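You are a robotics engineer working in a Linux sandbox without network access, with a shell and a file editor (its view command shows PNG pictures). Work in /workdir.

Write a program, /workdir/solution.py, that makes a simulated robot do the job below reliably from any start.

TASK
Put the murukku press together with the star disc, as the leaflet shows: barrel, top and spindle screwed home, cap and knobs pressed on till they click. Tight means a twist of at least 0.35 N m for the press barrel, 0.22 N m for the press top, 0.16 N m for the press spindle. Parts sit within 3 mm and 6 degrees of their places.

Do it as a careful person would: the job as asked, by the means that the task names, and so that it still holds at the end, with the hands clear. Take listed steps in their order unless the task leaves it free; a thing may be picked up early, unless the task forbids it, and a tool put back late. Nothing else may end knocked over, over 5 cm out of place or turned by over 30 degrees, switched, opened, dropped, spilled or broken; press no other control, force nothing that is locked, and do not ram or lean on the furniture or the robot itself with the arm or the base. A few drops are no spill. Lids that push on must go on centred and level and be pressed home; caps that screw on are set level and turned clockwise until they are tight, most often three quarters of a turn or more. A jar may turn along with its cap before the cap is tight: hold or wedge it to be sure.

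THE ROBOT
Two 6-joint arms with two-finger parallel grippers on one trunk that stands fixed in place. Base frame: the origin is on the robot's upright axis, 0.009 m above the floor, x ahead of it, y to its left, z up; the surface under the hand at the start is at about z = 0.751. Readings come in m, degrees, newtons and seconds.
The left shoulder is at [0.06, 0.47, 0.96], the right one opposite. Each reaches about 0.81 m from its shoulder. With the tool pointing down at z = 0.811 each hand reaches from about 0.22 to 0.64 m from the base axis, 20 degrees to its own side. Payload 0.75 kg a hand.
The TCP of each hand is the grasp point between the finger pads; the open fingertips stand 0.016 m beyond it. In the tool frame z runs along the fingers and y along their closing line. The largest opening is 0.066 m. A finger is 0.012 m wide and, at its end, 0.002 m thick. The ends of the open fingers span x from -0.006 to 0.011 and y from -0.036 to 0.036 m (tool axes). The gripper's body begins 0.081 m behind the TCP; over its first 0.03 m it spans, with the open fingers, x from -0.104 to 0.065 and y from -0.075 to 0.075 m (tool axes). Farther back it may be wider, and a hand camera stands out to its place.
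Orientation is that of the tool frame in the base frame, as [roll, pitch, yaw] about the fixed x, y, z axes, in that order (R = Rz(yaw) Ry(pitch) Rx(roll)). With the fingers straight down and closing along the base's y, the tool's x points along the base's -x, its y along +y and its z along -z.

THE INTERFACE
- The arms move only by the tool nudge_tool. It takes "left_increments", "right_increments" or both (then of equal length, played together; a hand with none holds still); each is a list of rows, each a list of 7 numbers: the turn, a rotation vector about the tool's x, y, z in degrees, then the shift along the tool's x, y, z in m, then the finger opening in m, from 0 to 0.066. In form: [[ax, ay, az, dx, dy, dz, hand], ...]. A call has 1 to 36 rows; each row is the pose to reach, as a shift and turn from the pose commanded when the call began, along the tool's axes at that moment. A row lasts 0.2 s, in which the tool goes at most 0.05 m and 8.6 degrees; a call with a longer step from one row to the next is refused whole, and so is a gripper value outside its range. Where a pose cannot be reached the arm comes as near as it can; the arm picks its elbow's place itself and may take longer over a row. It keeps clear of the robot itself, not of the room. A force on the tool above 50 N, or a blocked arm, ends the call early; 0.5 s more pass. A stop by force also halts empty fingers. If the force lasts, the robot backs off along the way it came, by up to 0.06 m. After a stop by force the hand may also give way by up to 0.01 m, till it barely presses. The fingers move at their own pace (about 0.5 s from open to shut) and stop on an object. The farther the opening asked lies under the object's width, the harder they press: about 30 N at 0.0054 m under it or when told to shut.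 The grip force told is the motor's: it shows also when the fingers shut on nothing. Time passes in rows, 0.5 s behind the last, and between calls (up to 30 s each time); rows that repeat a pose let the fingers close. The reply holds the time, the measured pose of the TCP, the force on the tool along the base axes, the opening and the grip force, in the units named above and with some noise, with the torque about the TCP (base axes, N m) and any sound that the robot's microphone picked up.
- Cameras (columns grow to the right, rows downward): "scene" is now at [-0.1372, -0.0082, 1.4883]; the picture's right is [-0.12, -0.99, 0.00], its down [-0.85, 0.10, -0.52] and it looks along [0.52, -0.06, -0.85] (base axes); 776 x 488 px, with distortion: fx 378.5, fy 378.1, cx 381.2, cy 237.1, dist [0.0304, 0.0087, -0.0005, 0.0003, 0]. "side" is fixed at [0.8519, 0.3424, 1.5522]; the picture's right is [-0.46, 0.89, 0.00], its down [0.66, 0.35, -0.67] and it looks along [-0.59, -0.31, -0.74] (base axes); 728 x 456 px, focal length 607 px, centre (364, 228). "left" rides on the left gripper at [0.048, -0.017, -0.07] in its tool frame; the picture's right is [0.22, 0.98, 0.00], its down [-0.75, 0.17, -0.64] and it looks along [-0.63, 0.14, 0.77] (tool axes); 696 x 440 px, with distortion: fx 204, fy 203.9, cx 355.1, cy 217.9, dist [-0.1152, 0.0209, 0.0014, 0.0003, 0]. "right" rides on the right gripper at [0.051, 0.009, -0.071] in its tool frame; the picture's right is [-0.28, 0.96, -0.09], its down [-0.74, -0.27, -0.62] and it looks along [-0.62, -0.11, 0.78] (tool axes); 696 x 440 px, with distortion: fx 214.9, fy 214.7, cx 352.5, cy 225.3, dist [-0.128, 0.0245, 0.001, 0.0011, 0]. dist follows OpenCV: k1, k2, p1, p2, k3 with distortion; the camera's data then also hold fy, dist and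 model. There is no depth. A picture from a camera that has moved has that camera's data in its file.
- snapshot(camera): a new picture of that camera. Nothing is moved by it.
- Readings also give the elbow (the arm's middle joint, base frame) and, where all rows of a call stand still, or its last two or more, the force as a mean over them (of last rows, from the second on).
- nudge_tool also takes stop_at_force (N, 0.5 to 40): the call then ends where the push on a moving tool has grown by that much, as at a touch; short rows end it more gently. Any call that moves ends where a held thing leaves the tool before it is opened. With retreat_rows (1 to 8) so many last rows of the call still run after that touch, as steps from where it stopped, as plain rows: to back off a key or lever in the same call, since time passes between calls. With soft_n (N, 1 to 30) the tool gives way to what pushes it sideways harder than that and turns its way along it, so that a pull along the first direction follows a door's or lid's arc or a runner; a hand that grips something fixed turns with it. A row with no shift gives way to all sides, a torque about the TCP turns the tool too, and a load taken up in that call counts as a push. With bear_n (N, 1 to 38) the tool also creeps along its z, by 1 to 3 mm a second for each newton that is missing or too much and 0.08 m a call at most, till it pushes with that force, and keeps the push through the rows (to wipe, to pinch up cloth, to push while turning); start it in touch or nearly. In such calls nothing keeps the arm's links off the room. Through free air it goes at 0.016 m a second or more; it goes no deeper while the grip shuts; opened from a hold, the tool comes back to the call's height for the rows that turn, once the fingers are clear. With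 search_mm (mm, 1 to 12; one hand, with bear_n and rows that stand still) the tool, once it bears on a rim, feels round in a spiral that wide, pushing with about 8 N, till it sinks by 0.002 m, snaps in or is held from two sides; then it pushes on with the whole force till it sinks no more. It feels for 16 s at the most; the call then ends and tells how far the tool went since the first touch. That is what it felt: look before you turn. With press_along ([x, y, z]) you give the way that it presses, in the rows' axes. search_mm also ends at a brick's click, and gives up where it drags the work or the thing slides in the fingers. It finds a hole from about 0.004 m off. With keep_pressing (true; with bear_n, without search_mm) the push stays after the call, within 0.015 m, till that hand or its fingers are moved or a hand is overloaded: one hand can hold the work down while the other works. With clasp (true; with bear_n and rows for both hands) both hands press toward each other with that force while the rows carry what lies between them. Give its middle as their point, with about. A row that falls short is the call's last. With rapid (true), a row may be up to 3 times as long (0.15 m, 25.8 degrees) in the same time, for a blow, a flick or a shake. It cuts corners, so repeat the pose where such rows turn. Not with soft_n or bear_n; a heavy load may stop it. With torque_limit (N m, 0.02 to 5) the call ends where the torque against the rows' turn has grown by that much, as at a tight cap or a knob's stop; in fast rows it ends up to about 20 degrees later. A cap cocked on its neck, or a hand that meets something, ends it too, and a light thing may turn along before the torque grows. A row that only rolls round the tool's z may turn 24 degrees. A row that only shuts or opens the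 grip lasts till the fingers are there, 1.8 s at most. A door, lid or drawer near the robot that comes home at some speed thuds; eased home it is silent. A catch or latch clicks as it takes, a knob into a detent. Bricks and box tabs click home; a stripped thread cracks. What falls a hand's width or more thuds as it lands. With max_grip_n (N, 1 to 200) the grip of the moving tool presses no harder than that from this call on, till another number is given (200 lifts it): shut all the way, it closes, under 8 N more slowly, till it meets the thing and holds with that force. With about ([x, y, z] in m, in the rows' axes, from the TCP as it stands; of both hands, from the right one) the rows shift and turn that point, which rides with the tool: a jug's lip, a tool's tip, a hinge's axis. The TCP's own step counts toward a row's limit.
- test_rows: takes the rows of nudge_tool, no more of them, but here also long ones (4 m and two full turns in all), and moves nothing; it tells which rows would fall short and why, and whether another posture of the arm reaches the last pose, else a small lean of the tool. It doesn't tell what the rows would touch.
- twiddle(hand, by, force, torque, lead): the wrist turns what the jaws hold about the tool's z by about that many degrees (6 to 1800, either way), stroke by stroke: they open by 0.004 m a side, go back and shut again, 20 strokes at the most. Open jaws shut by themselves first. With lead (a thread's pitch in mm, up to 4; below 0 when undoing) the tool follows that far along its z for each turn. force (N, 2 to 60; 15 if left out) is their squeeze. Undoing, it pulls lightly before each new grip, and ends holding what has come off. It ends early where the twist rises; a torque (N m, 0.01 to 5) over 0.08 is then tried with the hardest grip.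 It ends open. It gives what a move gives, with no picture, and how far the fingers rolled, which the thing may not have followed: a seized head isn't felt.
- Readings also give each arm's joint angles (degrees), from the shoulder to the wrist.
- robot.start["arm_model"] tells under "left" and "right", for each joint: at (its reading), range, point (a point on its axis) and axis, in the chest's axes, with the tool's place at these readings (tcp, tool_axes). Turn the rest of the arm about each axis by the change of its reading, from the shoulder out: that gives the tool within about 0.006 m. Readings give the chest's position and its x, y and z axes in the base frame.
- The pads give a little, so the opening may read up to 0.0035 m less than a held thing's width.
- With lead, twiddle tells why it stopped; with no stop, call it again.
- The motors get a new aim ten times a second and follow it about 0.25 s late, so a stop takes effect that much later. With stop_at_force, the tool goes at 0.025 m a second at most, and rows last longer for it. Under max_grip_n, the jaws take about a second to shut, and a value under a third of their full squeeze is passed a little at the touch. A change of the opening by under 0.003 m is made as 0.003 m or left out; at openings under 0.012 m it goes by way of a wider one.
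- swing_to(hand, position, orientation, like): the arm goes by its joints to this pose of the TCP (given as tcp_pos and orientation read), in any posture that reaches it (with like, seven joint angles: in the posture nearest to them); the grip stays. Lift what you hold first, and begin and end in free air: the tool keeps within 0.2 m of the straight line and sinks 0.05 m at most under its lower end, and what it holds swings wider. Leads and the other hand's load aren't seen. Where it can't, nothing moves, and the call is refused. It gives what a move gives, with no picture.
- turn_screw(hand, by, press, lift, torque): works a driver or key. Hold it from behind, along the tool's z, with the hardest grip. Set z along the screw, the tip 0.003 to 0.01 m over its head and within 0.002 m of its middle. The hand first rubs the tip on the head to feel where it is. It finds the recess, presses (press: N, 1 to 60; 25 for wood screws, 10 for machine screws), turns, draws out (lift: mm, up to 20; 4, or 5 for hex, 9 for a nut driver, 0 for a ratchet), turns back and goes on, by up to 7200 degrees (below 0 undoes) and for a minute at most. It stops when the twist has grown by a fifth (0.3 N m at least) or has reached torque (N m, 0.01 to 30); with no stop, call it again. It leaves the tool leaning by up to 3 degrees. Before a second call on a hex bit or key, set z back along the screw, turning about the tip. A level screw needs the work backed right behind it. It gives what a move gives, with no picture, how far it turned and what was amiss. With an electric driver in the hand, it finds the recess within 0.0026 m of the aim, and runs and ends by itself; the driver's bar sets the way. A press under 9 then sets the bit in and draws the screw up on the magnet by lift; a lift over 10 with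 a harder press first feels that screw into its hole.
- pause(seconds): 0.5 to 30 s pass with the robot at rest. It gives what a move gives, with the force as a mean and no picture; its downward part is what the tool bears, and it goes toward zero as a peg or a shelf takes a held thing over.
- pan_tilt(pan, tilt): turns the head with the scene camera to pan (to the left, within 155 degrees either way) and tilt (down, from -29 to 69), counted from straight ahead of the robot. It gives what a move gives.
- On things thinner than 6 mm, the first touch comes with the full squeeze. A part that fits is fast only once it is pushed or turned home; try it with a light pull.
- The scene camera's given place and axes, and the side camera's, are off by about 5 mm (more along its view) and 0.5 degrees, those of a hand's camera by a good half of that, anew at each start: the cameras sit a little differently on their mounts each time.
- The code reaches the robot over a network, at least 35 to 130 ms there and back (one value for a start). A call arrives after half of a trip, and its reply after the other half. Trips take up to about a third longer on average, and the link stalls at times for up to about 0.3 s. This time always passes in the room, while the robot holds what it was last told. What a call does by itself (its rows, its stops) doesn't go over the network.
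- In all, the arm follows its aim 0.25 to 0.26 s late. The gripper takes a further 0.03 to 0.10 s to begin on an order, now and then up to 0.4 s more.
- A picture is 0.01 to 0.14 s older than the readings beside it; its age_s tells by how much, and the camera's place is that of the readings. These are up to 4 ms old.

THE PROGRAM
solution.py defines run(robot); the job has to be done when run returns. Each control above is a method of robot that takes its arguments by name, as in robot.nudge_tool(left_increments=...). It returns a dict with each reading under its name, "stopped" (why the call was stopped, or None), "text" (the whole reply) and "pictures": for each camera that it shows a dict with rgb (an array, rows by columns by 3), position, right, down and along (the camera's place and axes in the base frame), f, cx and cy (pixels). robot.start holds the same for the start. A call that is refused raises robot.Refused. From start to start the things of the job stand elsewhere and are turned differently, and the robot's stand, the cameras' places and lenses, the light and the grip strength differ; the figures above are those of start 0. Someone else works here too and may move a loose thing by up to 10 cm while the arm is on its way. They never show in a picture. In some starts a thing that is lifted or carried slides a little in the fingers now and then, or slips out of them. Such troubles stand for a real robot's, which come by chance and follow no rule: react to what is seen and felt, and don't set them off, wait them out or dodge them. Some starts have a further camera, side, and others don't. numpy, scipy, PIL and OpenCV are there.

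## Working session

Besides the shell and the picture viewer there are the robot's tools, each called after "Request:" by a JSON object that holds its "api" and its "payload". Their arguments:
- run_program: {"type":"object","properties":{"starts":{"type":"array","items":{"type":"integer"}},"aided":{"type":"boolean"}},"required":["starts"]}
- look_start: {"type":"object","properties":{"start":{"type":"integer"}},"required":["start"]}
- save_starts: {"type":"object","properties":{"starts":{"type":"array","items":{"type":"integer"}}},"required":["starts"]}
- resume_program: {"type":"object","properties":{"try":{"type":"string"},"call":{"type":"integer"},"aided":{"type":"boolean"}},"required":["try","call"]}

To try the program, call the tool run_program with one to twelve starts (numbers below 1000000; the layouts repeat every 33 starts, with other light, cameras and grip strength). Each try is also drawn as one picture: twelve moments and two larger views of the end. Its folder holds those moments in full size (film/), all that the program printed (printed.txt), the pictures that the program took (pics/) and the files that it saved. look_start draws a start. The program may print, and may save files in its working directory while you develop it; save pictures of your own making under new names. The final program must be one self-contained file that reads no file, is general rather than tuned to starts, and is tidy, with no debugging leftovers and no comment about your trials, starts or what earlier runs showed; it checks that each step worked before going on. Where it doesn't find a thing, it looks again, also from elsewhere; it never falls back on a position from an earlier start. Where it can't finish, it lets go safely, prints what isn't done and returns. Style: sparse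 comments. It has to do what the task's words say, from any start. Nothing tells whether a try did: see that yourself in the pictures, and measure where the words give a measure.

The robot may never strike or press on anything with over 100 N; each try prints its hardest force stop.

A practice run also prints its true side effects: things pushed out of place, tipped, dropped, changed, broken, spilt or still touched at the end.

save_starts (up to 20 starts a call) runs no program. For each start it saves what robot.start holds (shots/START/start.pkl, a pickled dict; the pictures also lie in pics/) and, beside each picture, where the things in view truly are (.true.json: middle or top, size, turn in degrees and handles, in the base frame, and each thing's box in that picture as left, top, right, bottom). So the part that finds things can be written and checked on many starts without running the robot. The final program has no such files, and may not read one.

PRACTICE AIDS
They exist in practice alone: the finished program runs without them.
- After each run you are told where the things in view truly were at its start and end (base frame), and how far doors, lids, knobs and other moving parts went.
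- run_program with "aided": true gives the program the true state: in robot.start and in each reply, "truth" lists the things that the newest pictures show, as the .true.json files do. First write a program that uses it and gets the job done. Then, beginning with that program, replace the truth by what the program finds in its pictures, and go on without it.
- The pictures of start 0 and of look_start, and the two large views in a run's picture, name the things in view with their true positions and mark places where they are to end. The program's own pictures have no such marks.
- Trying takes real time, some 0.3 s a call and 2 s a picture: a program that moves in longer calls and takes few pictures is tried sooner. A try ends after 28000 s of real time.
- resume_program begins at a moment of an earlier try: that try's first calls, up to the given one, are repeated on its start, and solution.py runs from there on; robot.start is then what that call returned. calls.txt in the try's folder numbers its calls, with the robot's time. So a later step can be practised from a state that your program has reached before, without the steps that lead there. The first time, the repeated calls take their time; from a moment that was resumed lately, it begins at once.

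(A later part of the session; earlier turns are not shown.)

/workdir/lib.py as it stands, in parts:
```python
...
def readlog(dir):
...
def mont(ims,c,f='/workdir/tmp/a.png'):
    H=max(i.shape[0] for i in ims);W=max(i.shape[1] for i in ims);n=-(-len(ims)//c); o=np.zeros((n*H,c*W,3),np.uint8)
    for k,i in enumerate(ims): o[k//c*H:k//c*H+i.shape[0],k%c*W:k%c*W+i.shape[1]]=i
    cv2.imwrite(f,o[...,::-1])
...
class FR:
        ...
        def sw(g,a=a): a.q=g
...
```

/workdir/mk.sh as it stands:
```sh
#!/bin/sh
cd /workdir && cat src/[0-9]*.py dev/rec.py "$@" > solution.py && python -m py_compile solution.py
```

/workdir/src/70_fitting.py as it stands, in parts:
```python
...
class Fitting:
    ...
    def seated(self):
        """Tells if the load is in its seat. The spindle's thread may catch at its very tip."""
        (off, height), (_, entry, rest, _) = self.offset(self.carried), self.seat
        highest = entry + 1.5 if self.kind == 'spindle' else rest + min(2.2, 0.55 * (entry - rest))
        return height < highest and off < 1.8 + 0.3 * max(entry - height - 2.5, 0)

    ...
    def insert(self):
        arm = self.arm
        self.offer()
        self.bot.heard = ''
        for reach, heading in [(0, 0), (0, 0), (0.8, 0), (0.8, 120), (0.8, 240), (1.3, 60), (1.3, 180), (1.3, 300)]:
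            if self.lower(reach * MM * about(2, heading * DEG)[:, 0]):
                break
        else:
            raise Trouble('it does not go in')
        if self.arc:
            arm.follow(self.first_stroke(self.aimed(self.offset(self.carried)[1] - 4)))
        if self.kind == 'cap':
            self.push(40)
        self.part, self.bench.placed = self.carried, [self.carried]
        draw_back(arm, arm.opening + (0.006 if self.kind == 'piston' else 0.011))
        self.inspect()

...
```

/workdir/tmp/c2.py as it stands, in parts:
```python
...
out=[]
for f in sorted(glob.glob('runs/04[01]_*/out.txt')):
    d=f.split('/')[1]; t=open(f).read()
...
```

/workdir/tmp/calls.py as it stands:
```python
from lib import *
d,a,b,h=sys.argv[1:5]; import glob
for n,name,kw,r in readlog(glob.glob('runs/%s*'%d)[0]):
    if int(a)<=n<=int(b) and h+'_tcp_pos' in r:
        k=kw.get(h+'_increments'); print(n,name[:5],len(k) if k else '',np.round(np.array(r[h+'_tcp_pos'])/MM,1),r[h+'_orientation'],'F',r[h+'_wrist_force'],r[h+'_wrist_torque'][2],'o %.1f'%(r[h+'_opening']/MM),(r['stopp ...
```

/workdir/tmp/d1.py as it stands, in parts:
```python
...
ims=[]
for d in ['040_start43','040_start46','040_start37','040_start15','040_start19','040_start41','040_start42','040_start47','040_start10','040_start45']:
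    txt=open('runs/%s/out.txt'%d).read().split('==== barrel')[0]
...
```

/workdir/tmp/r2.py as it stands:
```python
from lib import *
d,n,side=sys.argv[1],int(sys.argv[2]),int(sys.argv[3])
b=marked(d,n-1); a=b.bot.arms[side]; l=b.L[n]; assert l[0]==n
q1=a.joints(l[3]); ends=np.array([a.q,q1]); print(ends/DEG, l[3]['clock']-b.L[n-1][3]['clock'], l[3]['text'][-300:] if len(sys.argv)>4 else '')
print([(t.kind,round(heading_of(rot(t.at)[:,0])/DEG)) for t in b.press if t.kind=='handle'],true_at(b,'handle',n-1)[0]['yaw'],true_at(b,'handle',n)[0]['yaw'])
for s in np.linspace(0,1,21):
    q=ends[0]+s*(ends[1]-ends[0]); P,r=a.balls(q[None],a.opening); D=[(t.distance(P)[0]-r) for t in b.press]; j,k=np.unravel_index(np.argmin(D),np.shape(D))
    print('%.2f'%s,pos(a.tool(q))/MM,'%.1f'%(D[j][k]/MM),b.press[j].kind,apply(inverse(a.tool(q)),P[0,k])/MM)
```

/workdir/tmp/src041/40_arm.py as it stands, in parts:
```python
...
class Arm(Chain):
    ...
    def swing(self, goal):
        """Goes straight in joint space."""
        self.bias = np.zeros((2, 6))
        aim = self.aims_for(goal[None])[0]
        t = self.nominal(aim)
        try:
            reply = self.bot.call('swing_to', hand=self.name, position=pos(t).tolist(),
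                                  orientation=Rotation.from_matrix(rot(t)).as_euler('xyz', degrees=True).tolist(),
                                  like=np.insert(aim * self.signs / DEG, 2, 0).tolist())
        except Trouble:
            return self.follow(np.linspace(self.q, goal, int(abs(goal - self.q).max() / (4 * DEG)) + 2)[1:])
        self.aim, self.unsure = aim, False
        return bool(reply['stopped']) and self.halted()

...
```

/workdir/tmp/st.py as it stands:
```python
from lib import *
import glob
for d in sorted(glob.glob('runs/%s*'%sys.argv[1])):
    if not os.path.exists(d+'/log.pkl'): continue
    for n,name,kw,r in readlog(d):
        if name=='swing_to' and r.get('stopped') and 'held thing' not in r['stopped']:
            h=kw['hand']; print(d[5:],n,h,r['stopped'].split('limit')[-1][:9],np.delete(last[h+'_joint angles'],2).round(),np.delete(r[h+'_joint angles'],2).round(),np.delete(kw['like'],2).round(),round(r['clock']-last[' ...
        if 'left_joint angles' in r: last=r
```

```bash
cd /workdir; sed -i 's/l=b.L\[n\]; assert l\[0\]==n/LL={x[0]:x for x in b.L}; l=LL[n]/; s/b.L\[n-1\]/LL[n-1]/; s/l\[3\]\[.text.\]\[-300:\]/l[3].get("text","")[:300]/' tmp/r2.py; ./py tmp/r2.py 041_start35 1005 0 x
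```

```text
[[-40.82  27.5  108.91 -61.91  39.9  -72.83]
 [-35.12  10.54  90.39 -49.73  56.78  75.78]] 4.2999999999999545 clock: 1602.8
left_tcp_pos: [0.3914, 0.0809, 1.0604]
left_orientation: [-179.9, 50.6, 89.3]
left_wrist_force: [-6.1, 3.3, -4.8]
left_wrist_torque: [0.01, -0.16, 0.17]
left_opening: 0.0212
left_gripper_force: 32.3
left_joint angles: [35.1, 10.5, 0.0, 90.4, 49.7, 56.8, -75.8]
left_elbow: [0.1531, 0.40
[('handle', -138)] 42.0 36.0
0.00 [337.95  83.33 827.2 ] 35.1 top [ 21.8 -64.8 -92.2]
0.05 [342.68  80.52 838.3 ] 34.7 top [ 21.8 -64.8 -92.2]
0.10 [347.23  78.01 849.53] 37.1 top [ 24.  -39.1 -47. ]
0.15 [351.61  75.79 860.87] 35.7 spindle [ 21.8 -64.8 -92.2]
0.20 [355.79  73.86 872.31] 34.4 handle [ 21.8 -64.8 -92.2]
0.25 [359.79  72.23 883.83] 29.4 top [-10.33 -20.02  -8.75]
0.30 [363.59  70.88 895.44] 25.8 top [-10.33 -20.02  -8.75]
0.35 [367.2   69.82 907.11] 25.6 top [ -7.51 -17.42  -0.07]
0.40 [370.61  69.04 918.84] 27.6 top [ -2.3 -12.6  16. ]
0.45 [373.81  68.53 930.62] 31.7 top [ -2.3 -10.6  16. ]
0.50 [376.81  68.3  942.44] 31.9 top [-2.3 12.6 16. ]
0.55 [379.61  68.34 954.29] 36.1 top [-2.3 12.6 16. ]
0.60 [382.19  68.65 966.16] 34.5 handle [ -2.3 -12.6  16. ]
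0.65 [384.56  69.21 978.04] 33.8 spindle [-2.3 12.6 16. ]
0.70 [386.72  70.04 989.93] 30.8 handle [-2.3 12.6 16. ]
0.75 [ 388.66   71.11 1001.81] 30.5 handle [-2.3 12.6 16. ]
0.80 [ 390.39   72.44 1013.68] 32.2 cap [-2.3 12.6 16. ]
0.85 [ 391.89   74.   1025.53] 39.2 cap [-2.3 12.6 16. ]
0.90 [ 393.18   75.81 1037.35] 48.0 cap [ 8.  12.6 16. ]
0.95 [ 394.25   77.84 1049.13] 58.7 cap [ 8.  12.6 16. ]
1.00 [ 395.1    80.11 1060.88] 71.7 cap [ 8.  12.6 16. ]
```

```bash
cd /workdir; cat > tmp/r3.py <<'E'
from lib import *
import glob
R=[];I=[]
for d in sorted(glob.glob('runs/04[01]_*')):
    L=readlog(d); last=L[0][3]; pn=None
    for n,name,kw,r in L[1:]:
        if name=='swing_to' and 'left_joint angles' in r and not r['stopped']:
            h=kw['hand']; dq=np.delete(np.subtract(r[h+'_joint angles'],last[h+'_joint angles']),2); R.append([*dq,r['clock']-last['clock']]); I.append((d[5:],n,h))
        if 'left_joint angles' in r: last=r
R=np.array(R); pickle.dump((R,I),open('tmp/sw.pkl','wb'))
m=abs(R[:,:6]).max(1); j=abs(R[:,:6]).argmax(1); print(len(R))
im=np.full((600,1000,3),255,np.uint8)
for a,t,k,i in zip(m,R[:,6],j,I): cv2.circle(im,(int(a*4),int(599-t*70)),8 if i[:2] in(('041_start35',1005),('040_start37',298)) else 1,[(255,0,0),(0,160,0),(0,0,255),(200,0,200),(0,200,200),(0,0,0)][k],1)
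mont([im],1)
E
./py tmp/r3.py; grep -n "^ *100[3-6]\b" runs/041_start35/calls.txt | cut -c1-250
```

```text
5647
1003:1003 1602.8 s swing_to
1004:1004 1604.0 s swing_to
1005:1005 1605.0 s nudge_tool
1006:1006 1607.1 s swing_to
```

View /workdir/tmp/a.png

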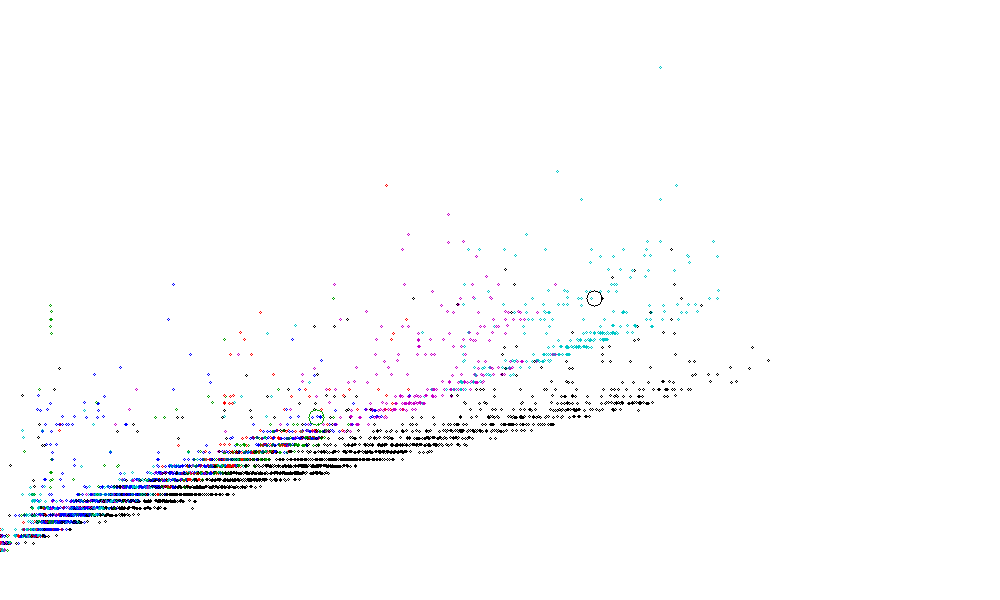

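```bash
cd /workdir; ./show 041_start51 'down\|   press\|push\|watch\|likel' | sed -n '/==== spindle/,/TIGHT/p' | grep "stroke\|twist" | tail -9 | cut -c1-130; ./py tmp/calls.py 041_start51 624 631 right | cut -c1-150; ./show 041_start36 'down\|   press\|push\|watch\|likel\|settled' | sed -n '/==== handle/,/MARK/p' | cut -c1-110 | tail -9; for s in 35 39 50; do ./py tmp/st.py 041_start$s 2>&1 | tail -2 | cut -c1-200; done
```

```text
 twist 6 0.175 6.6 [10.9 3.1 9.4] [ 1.6 -0.5 -0.7 -7.2]
 twist 7 0.326 7.25 [18. 8.9 12.3] [ 1.9 -0.3 -0.7 -8.6]
 twist 8 0.175 7.25 [9.7 1.1 8.2] [ 1.7 -0.6 -0.6 -9.7]
 twist 9 0.164 7.9 [ 8.1 -0.4 7.7] [ 1.6 -0.5 -0.3 -10.9]
 twist 10 0.326 8.55 [13.7 4.9 9.1] [ 1.7 -0.6 -0.3 -11.9]
 twist 11 0.328 8.55 [14.2 4.3 8.7] [ 1.8 -0.7 -0.3 -13.3]
 twist 12 0.324 9.2 [13.6 2.7 11.3] [ 1.7 -0.7 -0.3 -14.5]
 twist 13 0.437 9.85 [19.1 8. 14.5] [ 1.6 -0.8 -0.3 -15.7]
 twist 14 0.447 9.85 [19.2 7.2 14.5] [ 1.6 -1.1 0.1 -17. ]
625 nudge 13 [ 425.8 -117.7  974.7] [177.3, -3.0, 148.0] F [-10.3, -9.8, -2.9] 0.01 o 35.4  
626 nudge 3 [ 424.7 -117.9  971.8] [177.5, -2.9, 148.3] F [10.2, 9.2, 2.6] 0.0 o 35.4  
627 nudge 2 [ 424.9 -117.7  969.3] [177.5, -2.9, 148.3] F [10.9, 9.5, 2.8] 0.0 o 35.4  
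628 nudge 2 [ 425.1 -117.2  969.4] [177.3, -3.0, 148.3] F [10.8, 11.4, -0.3] 0.03 o 20.3  
629 nudge 13 [ 426.8 -123.   968.9] [-178.9, -3.5, 72.9] F [11.1, 4.8, 0.2] 0.06 o 19.4  
630 nudge 4 [ 429.4 -124.4  968.1] [-178.9, -3.7, 72.6] F [9.2, 5.3, 4.6] 0.01 o 19.4  
631 nudge 4 [ 428.  -122.2  968.4] [-178.7, -3.9, 72.1] F [15.2, 6.4, 10.4] 0.15 o 19.0  
 grip 0.397
 load 998 [ 1.2 -2.1 22.8] 0.251 T [ 1 0 218] y53 t1 S [413 -50] y134
 load 1001 [ 0.2 -0.9 3.1] 2.62 T [ 0 1 199] y54 t1 S [413 -50] y134
 load 1012 [ 0.1 -0.9 -9.4] 1.23 T [ 0 0 186] y53 t2 S [413 -50] y134
 INSPECT 1018 1.79 11.5 1.89 0.455 T [ 0 0 186] y53 t2 S [413 -50] y134
 INSPECT 1038 0.998 2.91 1.39 0.457 T [ 0 0 177] y43 t0 S [413 -50] y134
TROUBLE 1038 it does not sit in its place T [ 0 0 177] y43 t0 S [413 -50] y134
 INSPECT 1054 0.297 0.0112 0.919 0.43 T [ 0 0 177] y43 t0 S [413 -50] y134
MARK handle 1059 clock 1596 real 2404 cpu 260 mem 326
```

```bash
cd /workdir; cat > tmp/e45.py <<'E'
from tmp.ed import *
sub('70',"off < 1.8 + 0.3 * max","off < 2.6 + 0.3 * max")
sub('70',"(0.8, 0), (0.8, 120), (0.8, 240), (1.3, 60), (1.3, 180), (1.3, 300)","(0.9, 0), (0.9, 120), (0.9, 240), (1.7, 60), (1.7, 180), (1.7, 300)")
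E
PYTHONPATH=. python tmp/e45.py; ./mk.sh dev/main.py; rm -rf tmp/src042; cp -r src tmp/src042; rm -rf runs/03[0-8]_*/pics
```

```text
(no output)
```

Request:
{"api": "run_program", "payload": {"starts": [51,70,50,34,52,73,74,75,77,78,80,82], "aided": true}}

```text
start 51: the program ran to its end; ended at 1556 s after 966 calls; force stops 0; side effects: none; picture: runs/042_start51/film.png
truly, at the start (base frame, m): press stand middle [0.428, -0.11, 0.8], turned -93.0 degrees; star disc middle [0.379, 0.115, 0.781], turned 82.0 degrees; press piston middle [0.476, 0.133, 0.806], turned 6.0 degrees; cross handle middle [0.507, -0.403, 0.782], turned -150.0 degrees; press barrel middle [0.475, 0.281, 0.789], turned -45.0 degrees; press top middle [0.467, 0.054, 0.786], turned -90.0 degrees; press spindle middle [0.532, -0.324, 0.775], turned 47.0 degrees; spindle cap middle [0.394, -0.486, 0.768], turned -33.0 degrees; wooden knob middle [0.323, -0.142, 0.774], turned 55.0 degrees; wooden knob middle [0.356, -0.328, 0.781], turned 148.0 degrees; ribbon disc middle [0.379, 0.045, 0.781], turned -88.0 degrees; pinhole disc middle [0.373, 0.19, 0.781], turned -88.0 degrees; disc board middle [0.427, 0.119, 0.771], turned -88.0 degrees; spindle board middle [0.429, -0.321, 0.781], turned -78.0 degrees; murukku leaflet middle [0.627, 0.024, 0.895], turned -88.0 degrees
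truly, at the end (base frame, m): press stand middle [0.447, -0.113, 0.8], turned -133.0 degrees; star disc middle [0.448, -0.111, 0.826], turned 73.0 degrees; press piston middle [0.447, -0.113, 0.863], turned -3.0 degrees; cross handle middle [0.448, -0.113, 0.97], turned 179.0 degrees; press barrel middle [0.447, -0.113, 0.864], turned -72.0 degrees; press top middle [0.447, -0.113, 0.905], turned 115.0 degrees; press spindle middle [0.447, -0.113, 0.937], turned 1.0 degrees; spindle cap middle [0.447, -0.113, 0.976], turned -113.0 degrees; wooden knob middle [0.396, -0.112, 0.981], turned -152.0 degrees; wooden knob middle [0.499, -0.114, 0.981], turned -109.0 degrees; press lever middle [0.475, 0.605, 0.83], turned to -0.0 degrees (shut 0.0, open 140.0); press plate middle [0.446, 0.585, 0.796], turned to -0.0 degrees (shut 0.0, open 112.0); puri press middle [0.445, 0.586, 0.796], turned -58.0 degrees; spindle board middle [0.429, -0.321, 0.781], turned -78.0 degrees; bottle cap middle [0.6, -0.589, 0.781], turned -59.0 degrees; pinhole disc middle [0.373, 0.19, 0.781], turned -88.0 degrees
truly, parts that move: press lever turns from 0 (shut) to 140 (open) degrees: -0 at the start, -0 to -0 on the way, -0 at the end; press plate turns from 0 (shut) to 112 (open) degrees: -0 at the start, -0 to -0 on the way, -0 at the end
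handle: stopped (right hand): the held thing left the tool; the commanded pose is now the measured one

start 70: the program ran to its end; ended at 1219 s after 793 calls; force stops 0; side effects: none; picture: runs/042_start70/film.png
truly, at the start (base frame, m): press stand middle [0.511, -0.148, 0.803], turned -79.0 degrees; star disc middle [0.422, 0.064, 0.783], turned 106.0 degrees; press piston middle [0.487, 0.082, 0.809], turned 101.0 degrees; cross handle middle [0.516, -0.405, 0.784], turned 167.0 degrees; press barrel middle [0.477, 0.156, 0.8], turned 101.0 degrees; press top middle [0.537, -0.005, 0.789], turned 39.0 degrees; press spindle middle [0.443, -0.357, 0.78], turned -158.0 degrees; spindle cap middle [0.555, -0.524, 0.77], turned -141.0 degrees; wooden knob middle [0.494, -0.353, 0.788], turned 158.0 degrees; wooden knob middle [0.482, -0.318, 0.784], turned -77.0 degrees; pinhole disc middle [0.412, 0.148, 0.783], turned -83.0 degrees; spindle board middle [0.537, -0.356, 0.783], turned -74.0 degrees; ribbon disc middle [0.431, -0.015, 0.783], turned -83.0 degrees; disc board middle [0.469, 0.072, 0.773], turned -83.0 degrees; murukku leaflet middle [0.686, 0.012, 0.897], turned -82.0 degrees
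truly, at the end (base frame, m): press stand middle [0.507, -0.152, 0.803], turned -112.0 degrees; star disc middle [0.508, -0.152, 0.83], turned 57.0 degrees; press piston middle [0.506, -0.152, 0.868], turned 127.0 degrees; cross handle middle [0.507, -0.152, 0.98], turned -141.0 degrees; press barrel middle [0.507, -0.152, 0.869], turned 52.0 degrees; press top middle [0.507, -0.152, 0.912], turned -43.0 degrees; press spindle middle [0.507, -0.152, 0.946], turned 96.0 degrees; spindle cap middle [0.507, -0.152, 0.986], turned -98.0 degrees; wooden knob middle [0.548, -0.118, 0.992], turned 117.0 degrees; wooden knob middle [0.465, -0.186, 0.992], turned 146.0 degrees; press lever middle [0.47, 0.538, 0.832], turned to -0.0 degrees (shut 0.0, open 140.0); press plate middle [0.439, 0.555, 0.798], turned to -0.0 degrees (shut 0.0, open 112.0); puri press middle [0.439, 0.557, 0.798], turned -121.0 degrees; spindle board middle [0.537, -0.355, 0.783], turned -74.0 degrees
truly, parts that move: press lever turns from 0 (shut) to 140 (open) degrees: -0 at the start, -0 to -0 on the way, -0 at the end; press plate turns from 0 (shut) to 112 (open) degrees: -0 at the start, -0 to -0 on the way, -0 at the end

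start 50: the program ran to its end; ended at 1926 s after 1297 calls; force stops 2, the hardest at 50 N; side effects: none; picture: runs/042_start50/film.png
truly, at the start (base frame, m): press stand middle [0.516, -0.059, 0.806], turned -69.0 degrees; star disc middle [0.405, 0.146, 0.787], turned 113.0 degrees; press piston middle [0.502, 0.098, 0.812], turned 91.0 degrees; cross handle middle [0.516, -0.383, 0.789], turned 39.0 degrees; press barrel middle [0.5, 0.324, 0.795], turned -60.0 degrees; press top middle [0.346, 0.301, 0.785], turned 22.0 degrees; press spindle middle [0.746, -0.232, 0.779], turned 140.0 degrees; spindle cap middle [0.519, -0.32, 0.783], turned -26.0 degrees; wooden knob middle [0.467, -0.295, 0.783], turned -150.0 degrees; wooden knob middle [0.689, -0.312, 0.78], turned -85.0 degrees; ribbon disc middle [0.426, 0.067, 0.787], turned -75.0 degrees; pinhole disc middle [0.388, 0.215, 0.787], turned -75.0 degrees; disc board middle [0.452, 0.153, 0.777], turned -75.0 degrees; murukku leaflet middle [0.667, 0.108, 0.902], turned -75.0 degrees; spindle board middle [0.559, -0.282, 0.788], turned -83.0 degrees
truly, at the end (base frame, m): press stand middle [0.52, -0.08, 0.806], turned -126.0 degrees; star disc middle [0.519, -0.08, 0.832], turned -11.0 degrees; press piston middle [0.519, -0.08, 0.868], turned -2.0 degrees; cross handle middle [0.52, -0.08, 0.974], turned 21.0 degrees; press barrel middle [0.52, -0.08, 0.869], turned 68.0 degrees; press top middle [0.52, -0.08, 0.91], turned -115.0 degrees; press spindle middle [0.52, -0.08, 0.942], turned 83.0 degrees; spindle cap middle [0.52, -0.08, 0.98], turned -68.0 degrees; wooden knob middle [0.567, -0.062, 0.985], turned -108.0 degrees; wooden knob middle [0.472, -0.098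, 0.985], turned -126.0 degrees; press lever middle [0.388, 0.58, 0.837], turned to -0.0 degrees (shut 0.0, open 140.0); press plate middle [0.359, 0.599, 0.803], turned to -0.0 degrees (shut 0.0, open 112.0); puri press middle [0.359, 0.6, 0.803], turned -125.0 degrees; pinhole disc middle [0.388, 0.215, 0.787], turned -75.0 degrees
truly, parts that move: press lever turns from 0 (shut) to 140 (open) degrees: -0 at the start, -0 to -0 on the way, -0 at the end; press plate turns from 0 (shut) to 112 (open) degrees: -0 at the start, -0 to -0 on the way, -0 at the end
handle: stopped (right hand): the held thing left the tool; the commanded pose is now the measured one
handle: stopped in row 7 (right hand): the held thing left the tool; the commanded pose is now the measured one

start 34: the program ran to its end; ended at 1300 s after 800 calls; force stops 0; side effects: none; picture: runs/042_start34/film.png
truly, at the start (base frame, m): press stand middle [0.407, 0.057, 0.798], turned -95.0 degrees; star disc middle [0.378, 0.277, 0.775], turned 87.0 degrees; press piston middle [0.468, 0.286, 0.803], turned -93.0 degrees; cross handle middle [0.42, -0.091, 0.779], turned 39.0 degrees; press barrel middle [0.472, 0.386, 0.789], turned 31.0 degrees; press top middle [0.472, 0.199, 0.782], turned 104.0 degrees; press spindle middle [0.377, -0.28, 0.774], turned -163.0 degrees; spindle cap middle [0.461, -0.318, 0.764], turned 63.0 degrees; wooden knob middle [0.474, -0.25, 0.778], turned 82.0 degrees; wooden knob middle [0.347, -0.046, 0.778], turned 152.0 degrees; spindle board middle [0.415, -0.163, 0.777], turned -99.0 degrees; ribbon disc middle [0.368, 0.204, 0.774], turned -95.0 degrees; disc board middle [0.423, 0.273, 0.765], turned -95.0 degrees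; pinhole disc middle [0.383, 0.352, 0.775], turned -95.0 degrees; murukku leaflet middle [0.624, 0.166, 0.89], turned -92.0 degrees
truly, at the end (base frame, m): press stand middle [0.403, 0.066, 0.798], turned 167.0 degrees; star disc middle [0.403, 0.066, 0.826], turned -153.0 degrees; press piston middle [0.403, 0.065, 0.866], turned 123.0 degrees; cross handle middle [0.403, 0.066, 0.982], turned 6.0 degrees; press barrel middle [0.403, 0.066, 0.867], turned -15.0 degrees; press top middle [0.403, 0.066, 0.911], turned -132.0 degrees; press spindle middle [0.403, 0.066, 0.946], turned 67.0 degrees; spindle cap middle [0.403, 0.066, 0.988], turned 21.0 degrees; wooden knob middle [0.459, 0.072, 0.994], turned -97.0 degrees; wooden knob middle [0.348, 0.059, 0.994], turned -149.0 degrees; pinhole disc middle [0.382, 0.352, 0.775], turned -95.0 degrees; press lever middle [0.496, 0.713, 0.825], turned to -0.0 degrees (shut 0.0, open 140.0); bottle cap middle [0.562, -0.451, 0.776], turned -56.0 degrees; disc board middle [0.423, 0.274, 0.765], turned -95.0 degrees; press plate middle [0.473, 0.739, 0.791], turned to -0.0 degrees (shut 0.0, open 112.0); puri press middle [0.473, 0.74, 0.791], turned -140.0 degrees
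truly, parts that move: press lever turns from 0 (shut) to 140 (open) degrees: -0 at the start, -0 to -0 on the way, -0 at the end; press plate turns from 0 (shut) to 112 (open) degrees: -0 at the start, -0 to -0 on the way, -0 at the end

start 52: the program ran to its end; ended at 1406 s after 936 calls; force stops 0; side effects: none; picture: runs/042_start52/film.png
truly, at the start (base frame, m): press stand middle [0.455, -0.025, 0.796], turned -100.0 degrees; star disc middle [0.414, 0.196, 0.775], turned 94.0 degrees; press piston middle [0.517, 0.165, 0.801], turned 86.0 degrees; cross handle middle [0.47, -0.344, 0.778], turned 142.0 degrees; press barrel middle [0.527, 0.263, 0.792], turned 17.0 degrees; press top middle [0.49, 0.099, 0.781], turned -81.0 degrees; press spindle middle [0.333, -0.39, 0.771], turned -166.0 degrees; spindle cap middle [0.472, -0.171, 0.772], turned 68.0 degrees; wooden knob middle [0.388, -0.368, 0.777], turned -128.0 degrees; wooden knob middle [0.534, -0.242, 0.769], turned -149.0 degrees; ribbon disc middle [0.407, 0.114, 0.775], turned -98.0 degrees; disc board middle [0.468, 0.189, 0.766], turned -98.0 degrees; pinhole disc middle [0.429, 0.276, 0.775], turned -98.0 degrees; murukku leaflet middle [0.653, 0.055, 0.891], turned -98.0 degrees; spindle board middle [0.404, -0.267, 0.777], turned -91.0 degrees
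truly, at the end (base frame, m): press stand middle [0.456, -0.041, 0.796], turned -135.0 degrees; star disc middle [0.456, -0.04, 0.823], turned -31.0 degrees; press piston middle [0.455, -0.04, 0.86], turned 85.0 degrees; cross handle middle [0.456, -0.04, 0.97], turned 5.0 degrees; press barrel middle [0.456, -0.041, 0.862], turned 171.0 degrees; press top middle [0.456, -0.041, 0.903], turned -17.0 degrees; press spindle middle [0.456, -0.041, 0.937], turned 8.0 degrees; spindle cap middle [0.456, -0.041, 0.977], turned 78.0 degrees; wooden knob middle [0.508, -0.036, 0.982], turned -118.0 degrees; wooden knob middle [0.403, -0.045, 0.982], turned -132.0 degrees; bottle cap middle [0.528, -0.541, 0.776], turned -35.0 degrees; pinhole disc middle [0.429, 0.276, 0.775], turned -98.0 degrees; press lever middle [0.597, 0.616, 0.825], turned to -0.0 degrees (shut 0.0, open 140.0); spindle board middle [0.403, -0.265, 0.777], turned -90.0 degrees; press plate middle [0.573, 0.642, 0.791], turned to -0.0 degrees (shut 0.0, open 112.0); puri press middle [0.574, 0.643, 0.792], turned -140.0 degrees
truly, parts that move: press lever turns from 0 (shut) to 140 (open) degrees: -0 at the start, -0 to -0 on the way, -0 at the end; press plate turns from 0 (shut) to 112 (open) degrees: -0 at the start, -0 to -0 on the way, -0 at the end

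start 73: the program ran to its end; ended at 1620 s after 1033 calls; force stops 0; side effects: none; picture: runs/042_start73/film.png
truly, at the start (base frame, m): press stand middle [0.432, -0.031, 0.791], turned -77.0 degrees; star disc middle [0.361, 0.181, 0.771], turned -59.0 degrees; press piston middle [0.474, 0.244, 0.797], turned -28.0 degrees; cross handle middle [0.411, -0.419, 0.77], turned -82.0 degrees; press barrel middle [0.449, 0.323, 0.783], turned 178.0 degrees; press top middle [0.466, 0.113, 0.777], turned -97.0 degrees; press spindle middle [0.547, -0.307, 0.766], turned 6.0 degrees; spindle cap middle [0.339, -0.378, 0.759], turned -96.0 degrees; wooden knob middle [0.433, -0.171, 0.772], turned -38.0 degrees; wooden knob middle [0.366, -0.327, 0.772], turned -88.0 degrees; spindle board middle [0.445, -0.268, 0.772], turned -85.0 degrees; ribbon disc middle [0.37, 0.111, 0.771], turned -87.0 degrees; pinhole disc middle [0.362, 0.259, 0.771], turned -87.0 degrees; murukku leaflet middle [0.619, 0.101, 0.886], turned -88.0 degrees; disc board middle [0.413, 0.188, 0.762], turned -87.0 degrees; big kneading bowl middle [0.783, -0.206, 0.809], turned -88.0 degrees
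truly, at the end (base frame, m): press stand middle [0.431, -0.034, 0.791], turned -83.0 degrees; star disc middle [0.431, -0.033, 0.817], turned 46.0 degrees; press piston middle [0.431, -0.034, 0.854], turned -117.0 degrees; cross handle middle [0.431, -0.034, 0.961], turned 22.0 degrees; press barrel middle [0.431, -0.034, 0.855], turned 162.0 degrees; press top middle [0.431, -0.034, 0.896], turned -105.0 degrees; press spindle middle [0.431, -0.034, 0.928], turned 23.0 degrees; spindle cap middle [0.431, -0.034, 0.967], turned -160.0 degrees; wooden knob middle [0.383, -0.053, 0.972], turned -160.0 degrees; wooden knob middle [0.479, -0.014, 0.972], turned -87.0 degrees; press lever middle [0.451, 0.638, 0.821], turned to -0.0 degrees (shut 0.0, open 140.0); press plate middle [0.419, 0.653, 0.787], turned to -0.0 degrees (shut 0.0, open 112.0); puri press middle [0.419, 0.654, 0.787], turned -117.0 degrees; pinhole disc middle [0.362, 0.259, 0.771], turned -87.0 degrees; spindle board middle [0.445, -0.269, 0.772], turned -85.0 degrees; bottle cap middle [0.596, -0.513, 0.772], turned 2.0 degrees
truly, parts that move: press lever turns from 0 (shut) to 140 (open) degrees: -0 at the start, -0 to -0 on the way, -0 at the end; press plate turns from 0 (shut) to 112 (open) degrees: -0 at the start, -0 to -0 on the way, -0 at the end
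disc: stopped in row 7 (left hand): the held thing left the tool; the commanded pose is now the measured one
spindle: stopped (right hand): the held thing left the tool; the commanded pose is now the measured one

start 74: the program ran to its end; ended at 1253 s after 827 calls; force stops 0; side effects: none; picture: runs/042_start74/film.png
truly, at the start (base frame, m): press stand middle [0.388, -0.134, 0.79], turned -87.0 degrees; star disc middle [0.363, 0.091, 0.771], turned 78.0 degrees; press piston middle [0.477, 0.105, 0.796], turned -35.0 degrees; cross handle middle [0.369, -0.475, 0.772], turned -68.0 degrees; press barrel middle [0.468, 0.253, 0.779], turned 115.0 degrees; press top middle [0.437, 0.024, 0.776], turned 55.0 degrees; press spindle middle [0.375, -0.284, 0.77], turned -124.0 degrees; spindle cap middle [0.255, -0.251, 0.758], turned -67.0 degrees; wooden knob middle [0.271, -0.132, 0.764], turned 139.0 degrees; wooden knob middle [0.302, -0.378, 0.772], turned 25.0 degrees; ribbon disc middle [0.349, 0.019, 0.771], turned -101.0 degrees; pinhole disc middle [0.377, 0.17, 0.771], turned -101.0 degrees; disc board middle [0.415, 0.085, 0.761], turned -101.0 degrees; murukku leaflet middle [0.598, -0.041, 0.885], turned -101.0 degrees; spindle board middle [0.357, -0.36, 0.771], turned -111.0 degrees; big kneading bowl middle [0.69, -0.376, 0.812], turned -101.0 degrees
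truly, at the end (base frame, m): press stand middle [0.393, -0.135, 0.79], turned 50.0 degrees; star disc middle [0.393, -0.135, 0.817], turned 128.0 degrees; press piston middle [0.392, -0.134, 0.854], turned 79.0 degrees; cross handle middle [0.393, -0.134, 0.964], turned -177.0 degrees; press barrel middle [0.393, -0.135, 0.856], turned -99.0 degrees; press top middle [0.393, -0.135, 0.897], turned -68.0 degrees; press spindle middle [0.393, -0.135, 0.93], turned 122.0 degrees; spindle cap middle [0.393, -0.135, 0.97], turned 153.0 degrees; wooden knob middle [0.271, -0.132, 0.764], turned 139.0 degrees; wooden knob middle [0.445, -0.132, 0.975], turned -95.0 degrees; spindle board middle [0.357, -0.36, 0.771], turned -111.0 degrees; press lever middle [0.561, 0.508, 0.82], turned to -0.0 degrees (shut 0.0, open 140.0); bottle cap middle [0.436, -0.642, 0.771], turned -19.0 degrees; press plate middle [0.539, 0.536, 0.786], turned to -0.0 degrees (shut 0.0, open 112.0); puri press middle [0.539, 0.537, 0.786], turned -143.0 degrees
truly, parts that move: press lever turns from 0 (shut) to 140 (open) degrees: -0 at the start, -0 to -0 on the way, -0 at the end; press plate turns from 0 (shut) to 112 (open) degrees: -0 at the start, -0 to -0 on the way, -0 at the end
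knob: there is no free way for the arm
knob: there is no free way for the arm
knob: there is no free way for the arm
knob: there is no free way for the arm
knob: there is no free way for the arm
knob: there is no free way for the arm
knob: there is no free way for the arm

start 75: the program ran to its end; ended at 1507 s after 983 calls; force stops 2, the hardest at 51 N; side effects: none; picture: runs/042_start75/film.png
truly, at the start (base frame, m): press stand middle [0.47, -0.009, 0.791], turned -98.0 degrees; star disc middle [0.41, 0.216, 0.772], turned 77.0 degrees; press piston middle [0.509, 0.37, 0.79], turned -142.0 degrees; cross handle middle [0.559, -0.348, 0.765], turned 57.0 degrees; press barrel middle [0.494, 0.233, 0.788], turned 25.0 degrees; press top middle [0.506, 0.124, 0.777], turned -124.0 degrees; press spindle middle [0.379, -0.384, 0.763], turned -145.0 degrees; spindle cap middle [0.343, -0.303, 0.759], turned -131.0 degrees; wooden knob middle [0.339, 0.01, 0.764], turned -9.0 degrees; wooden knob middle [0.589, -0.141, 0.764], turned -31.0 degrees; spindle board middle [0.461, -0.215, 0.772], turned -90.0 degrees; pinhole disc middle [0.407, 0.298, 0.772], turned -90.0 degrees; ribbon disc middle [0.408, 0.132, 0.771], turned -90.0 degrees; disc board middle [0.458, 0.215, 0.762], turned -90.0 degrees; murukku leaflet middle [0.655, 0.119, 0.886], turned -90.0 degrees
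truly, at the end (base frame, m): press stand middle [0.464, -0.029, 0.791], turned -156.0 degrees; star disc middle [0.463, -0.029, 0.819], turned -80.0 degrees; press piston middle [0.464, -0.029, 0.857], turned 91.0 degrees; cross handle middle [0.464, -0.029, 0.968], turned 30.0 degrees; press barrel middle [0.464, -0.029, 0.858], turned -109.0 degrees; press top middle [0.464, -0.029, 0.9], turned 69.0 degrees; press spindle middle [0.464, -0.029, 0.934], turned -31.0 degrees; spindle cap middle [0.464, -0.029, 0.974], turned -63.0 degrees; wooden knob middle [0.51, -0.002, 0.98], turned 80.0 degrees; wooden knob middle [0.418, -0.055, 0.98], turned -160.0 degrees; press lever middle [0.515, 0.675, 0.821], turned to -0.0 degrees (shut 0.0, open 140.0); pinhole disc middle [0.407, 0.298, 0.772], turned -90.0 degrees; press plate middle [0.48, 0.681, 0.786], turned to -0.0 degrees (shut 0.0, open 112.0); puri press middle [0.48, 0.683, 0.787], turned -102.0 degrees; bottle cap middle [0.617, -0.484, 0.771], turned -71.0 degrees
truly, parts that move: press lever turns from 0 (shut) to 140 (open) degrees: -0 at the start, -0 to -0 on the way, -0 at the end; press plate turns from 0 (shut) to 112 (open) degrees: -0 at the start, -0 to -0 on the way, -0 at the end

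start 77: the program ran to its end; ended at 1831 s after 1259 calls; force stops 0; side effects: none; picture: runs/042_start77/film.png
truly, at the start (base frame, m): press stand middle [0.42, 0.08, 0.795], turned -80.0 degrees; star disc middle [0.303, 0.298, 0.772], turned -83.0 degrees; press piston middle [0.306, 0.066, 0.793], turned 177.0 degrees; cross handle middle [0.484, -0.248, 0.775], turned -164.0 degrees; press barrel middle [0.373, 0.428, 0.787], turned 24.0 degrees; press top middle [0.394, 0.226, 0.779], turned 173.0 degrees; press spindle middle [0.547, -0.07, 0.767], turned 10.0 degrees; spindle cap middle [0.574, -0.132, 0.76], turned -170.0 degrees; wooden knob middle [0.585, -0.183, 0.766], turned 1.0 degrees; wooden knob middle [0.453, -0.195, 0.774], turned -14.0 degrees; ribbon disc middle [0.319, 0.218, 0.772], turned -82.0 degrees; spindle board middle [0.441, -0.137, 0.774], turned -80.0 degrees; disc board middle [0.357, 0.302, 0.762], turned -82.0 degrees; murukku leaflet middle [0.581, 0.228, 0.886], turned -80.0 degrees; pinhole disc middle [0.296, 0.371, 0.772], turned -82.0 degrees
truly, at the end (base frame, m): press stand middle [0.417, 0.089, 0.795], turned -153.0 degrees; star disc middle [0.417, 0.088, 0.824], turned 78.0 degrees; press piston middle [0.417, 0.089, 0.865], turned 119.0 degrees; cross handle middle [0.417, 0.089, 0.984], turned -101.0 degrees; press barrel middle [0.417, 0.089, 0.866], turned -49.0 degrees; press top middle [0.417, 0.089, 0.911], turned 146.0 degrees; press spindle middle [0.417, 0.089, 0.947], turned 79.0 degrees; spindle cap middle [0.417, 0.089, 0.99], turned -105.0 degrees; wooden knob middle [0.429, 0.145, 0.996], turned -117.0 degrees; wooden knob middle [0.406, 0.033, 0.996], turned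 -154.0 degrees; pinhole disc middle [0.296, 0.371, 0.772], turned -82.0 degrees; press lever middle [0.344, 0.719, 0.821], turned to -0.0 degrees (shut 0.0, open 140.0); press plate middle [0.319, 0.743, 0.787], turned to -0.0 degrees (shut 0.0, open 112.0); disc board middle [0.357, 0.302, 0.762], turned -82.0 degrees; puri press middle [0.319, 0.744, 0.788], turned -135.0 degrees; ribbon disc middle [0.319, 0.218, 0.772], turned -82.0 degrees
truly, parts that move: press lever turns from 0 (shut) to 140 (open) degrees: -0 at the start, -0 to -0 on the way, -0 at the end; press plate turns from 0 (shut) to 112 (open) degrees: -0 at the start, -0 to -0 on the way, -0 at the end
spindle: it could not be picked up
spindle: it could not be picked up

start 78: the program ran to its end; ended at 1609 s after 1077 calls; force stops 0; side effects: none; picture: runs/042_start78/film.png
truly, at the start (base frame, m): press stand middle [0.435, 0.034, 0.807], turned -92.0 degrees; star disc middle [0.362, 0.245, 0.787], turned -91.0 degrees; press piston middle [0.43, 0.309, 0.814], turned 137.0 degrees; cross handle middle [0.383, -0.169, 0.787], turned -110.0 degrees; press barrel middle [0.356, 0.403, 0.796], turned 147.0 degrees; press top middle [0.447, 0.17, 0.793], turned -68.0 degrees; press spindle middle [0.485, -0.098, 0.787], turned -50.0 degrees; spindle cap middle [0.529, -0.071, 0.783], turned 119.0 degrees; wooden knob middle [0.615, -0.219, 0.78], turned -20.0 degrees; wooden knob middle [0.508, -0.28, 0.788], turned -172.0 degrees; ribbon disc middle [0.37, 0.172, 0.787], turned -86.0 degrees; pinhole disc middle [0.359, 0.325, 0.787], turned -86.0 degrees; disc board middle [0.417, 0.252, 0.777], turned -86.0 degrees; spindle board middle [0.49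, -0.187, 0.788], turned -81.0 degrees; murukku leaflet middle [0.629, 0.172, 0.901], turned -84.0 degrees
truly, at the end (base frame, m): press stand middle [0.426, 0.039, 0.807], turned -119.0 degrees; star disc middle [0.427, 0.039, 0.835], turned 108.0 degrees; press piston middle [0.426, 0.039, 0.874], turned 173.0 degrees; cross handle middle [0.427, 0.039, 0.987], turned -134.0 degrees; press barrel middle [0.426, 0.039, 0.875], turned 171.0 degrees; press top middle [0.426, 0.039, 0.918], turned 66.0 degrees; press spindle middle [0.426, 0.039, 0.953], turned 165.0 degrees; spindle cap middle [0.426, 0.039, 0.994], turned 88.0 degrees; wooden knob middle [0.465, 0.078, 0.999], turned 59.0 degrees; wooden knob middle [0.389, 0.0, 0.999], turned 155.0 degrees; pinhole disc middle [0.359, 0.325, 0.787], turned -86.0 degrees; press lever middle [0.432, 0.721, 0.836], turned to -0.0 degrees (shut 0.0, open 140.0); press plate middle [0.397, 0.723, 0.802], turned to -0.0 degrees (shut 0.0, open 112.0); puri press middle [0.396, 0.724, 0.802], turned -96.0 degrees; disc board middle [0.417, 0.252, 0.777], turned -86.0 degrees; ribbon disc middle [0.37, 0.172, 0.787], turned -86.0 degrees
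truly, parts that move: press lever turns from 0 (shut) to 140 (open) degrees: -0 at the start, -0 to -0 on the way, -0 at the end; press plate turns from 0 (shut) to 112 (open) degrees: -0 at the start, -0 to -0 on the way, -0 at the end

start 80: the program ran to its end; ended at 1522 s after 933 calls; force stops 0; side effects: none; picture: runs/042_start80/film.png
truly, at the start (base frame, m): press stand middle [0.396, -0.091, 0.791], turned -82.0 degrees; star disc middle [0.385, 0.112, 0.774], turned 91.0 degrees; press piston middle [0.473, 0.113, 0.798], turned 20.0 degrees; cross handle middle [0.345, -0.288, 0.774], turned 39.0 degrees; press barrel middle [0.523, 0.238, 0.78], turned 40.0 degrees; press top middle [0.472, 0.033, 0.778], turned 31.0 degrees; press spindle middle [0.389, -0.375, 0.772], turned 65.0 degrees; spindle cap middle [0.497, -0.254, 0.768], turned -157.0 degrees; wooden knob middle [0.553, -0.265, 0.765], turned -165.0 degrees; wooden knob middle [0.412, -0.446, 0.765], turned 0.0 degrees; ribbon disc middle [0.383, 0.037, 0.774], turned -96.0 degrees; pinhole disc middle [0.398, 0.182, 0.774], turned -96.0 degrees; disc board middle [0.442, 0.104, 0.763], turned -96.0 degrees; spindle board middle [0.411, -0.313, 0.773], turned -97.0 degrees; murukku leaflet middle [0.64, -0.01, 0.887], turned -95.0 degrees
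truly, at the end (base frame, m): press stand middle [0.393, -0.089, 0.791], turned -118.0 degrees; star disc middle [0.393, -0.089, 0.818], turned 105.0 degrees; press piston middle [0.394, -0.089, 0.854], turned -68.0 degrees; cross handle middle [0.393, -0.089, 0.961], turned 143.0 degrees; press barrel middle [0.393, -0.089, 0.855], turned 109.0 degrees; press top middle [0.393, -0.089, 0.896], turned 28.0 degrees; press spindle middle [0.393, -0.089, 0.928], turned 23.0 degrees; spindle cap middle [0.393, -0.089, 0.967], turned -71.0 degrees; wooden knob middle [0.434, -0.12, 0.972], turned -113.0 degrees; wooden knob middle [0.352, -0.058, 0.972], turned -105.0 degrees; press lever middle [0.553, 0.553, 0.822], turned to -0.0 degrees (shut 0.0, open 140.0); press plate middle [0.522, 0.569, 0.788], turned to -0.0 degrees (shut 0.0, open 112.0); puri press middle [0.522, 0.57, 0.788], turned -117.0 degrees; spindle board middle [0.411, -0.313, 0.773], turned -97.0 degrees; bottle cap middle [0.54, -0.607, 0.772], turned -79.0 degrees
truly, parts that move: press lever turns from 0 (shut) to 140 (open) degrees: -0 at the start, -0 to -0 on the way, -0 at the end; press plate turns from 0 (shut) to 112 (open) degrees: -0 at the start, -0 to -0 on the way, -0 at the end
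spindle: stopped in row 3 (right hand): the held thing left the tool; the commanded pose is now the measured one
solution.py:1833: RuntimeWarning: invalid value encountered in arccos
  note('  grasp', grasp.cost, grasp.arm.name, grasp.hold[:3], np.arccos(-axis_of(grasp.tool) @ axis_of(grasp.thing.at)) / DEG, bool(rest))
handle: it does not sit in its place

start 82: the program ran to its end; ended at 230 s after 178 calls; force stops 7, the hardest at 50 N; side effects: mp barrel is still touched; picture: runs/042_start82/film.png
truly, at the start (base frame, m): press stand middle [0.539, -0.042, 0.808], turned -80.0 degrees; star disc middle [0.438, 0.151, 0.787], turned -50.0 degrees; press piston middle [0.53, 0.158, 0.814], turned 91.0 degrees; cross handle middle [0.672, -0.276, 0.789], turned 137.0 degrees; press barrel middle [0.469, 0.338, 0.796], turned 123.0 degrees; press top middle [0.556, 0.094, 0.793], turned -175.0 degrees; press spindle middle [0.481, -0.28, 0.782], turned 122.0 degrees; spindle cap middle [0.43, -0.079, 0.774], turned 117.0 degrees; wooden knob middle [0.501, -0.185, 0.788], turned -4.0 degrees; wooden knob middle [0.539, -0.402, 0.78], turned 29.0 degrees; ribbon disc middle [0.456, 0.077, 0.787], turned -78.0 degrees; pinhole disc middle [0.423, 0.233, 0.787], turned -78.0 degrees; disc board middle [0.489, 0.165, 0.777], turned -78.0 degrees; murukku leaflet middle [0.702, 0.11, 0.901], turned -78.0 degrees; spindle board middle [0.581, -0.261, 0.788], turned -88.0 degrees
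truly, at the end (base frame, m): press stand middle [0.54, -0.042, 0.808], turned -81.0 degrees; star disc middle [0.54, -0.042, 0.836], turned -2.0 degrees; press piston middle [0.53, 0.158, 0.814], turned 91.0 degrees; cross handle middle [0.672, -0.276, 0.789], turned 137.0 degrees; press barrel middle [0.441, 0.009, 0.833], turned -157.0 degrees; press top middle [0.56, 0.092, 0.793], turned -174.0 degrees; press spindle middle [0.481, -0.28, 0.782], turned 122.0 degrees; spindle cap middle [0.43, -0.079, 0.774], turned 117.0 degrees; wooden knob middle [0.501, -0.185, 0.788], turned -4.0 degrees; wooden knob middle [0.539, -0.402, 0.78], turned 29.0 degrees; ribbon disc middle [0.456, 0.077, 0.787], turned -78.0 degrees; disc board middle [0.489, 0.165, 0.777], turned -78.0 degrees; pinhole disc middle [0.423, 0.233, 0.787], turned -78.0 degrees; murukku leaflet middle [0.702, 0.11, 0.901], turned -78.0 degrees; spindle board middle [0.581, -0.261, 0.788], turned -88.0 degrees
truly, parts that move: press lever turns from 0 (shut) to 140 (open) degrees: -0 at the start, -0 to -0 on the way, -0 at the end; press plate turns from 0 (shut) to 112 (open) degrees: -0 at the start, -0 to -0 on the way, -0 at the end
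barrel: stopped (left hand): the force on the tool passed its limit at 50 N (the readings are from after the stop); the commanded pose is now the measured one
barrel: stopped in row 11 (left hand): the force on the tool passed its limit at 50 N (the readings are from after the stop); the commanded pose is now the measured one
barrel: stopped (left hand): the force on the tool passed its limit at 50 N (the readings are from after the stop); the commanded pose is now the measured one
barrel: stopped in row 3 (left hand): the force on the tool passed its limit at 50 N (the readings are from after the stop); the commanded pose is now the measured one
barrel: stopped in row 5 (left hand): the force on the tool passed its limit at 50 N (the readings are from after the stop); the commanded pose is now the measured one
barrel: stopped (left hand): the force on the tool passed its limit at 50 N (the readings are from after the stop); the commanded pose is now the measured one
barrel: stopped (left hand): the force on the tool passed its limit at 50 N (the readings are from after the stop); the commanded pose is now the measured one
```

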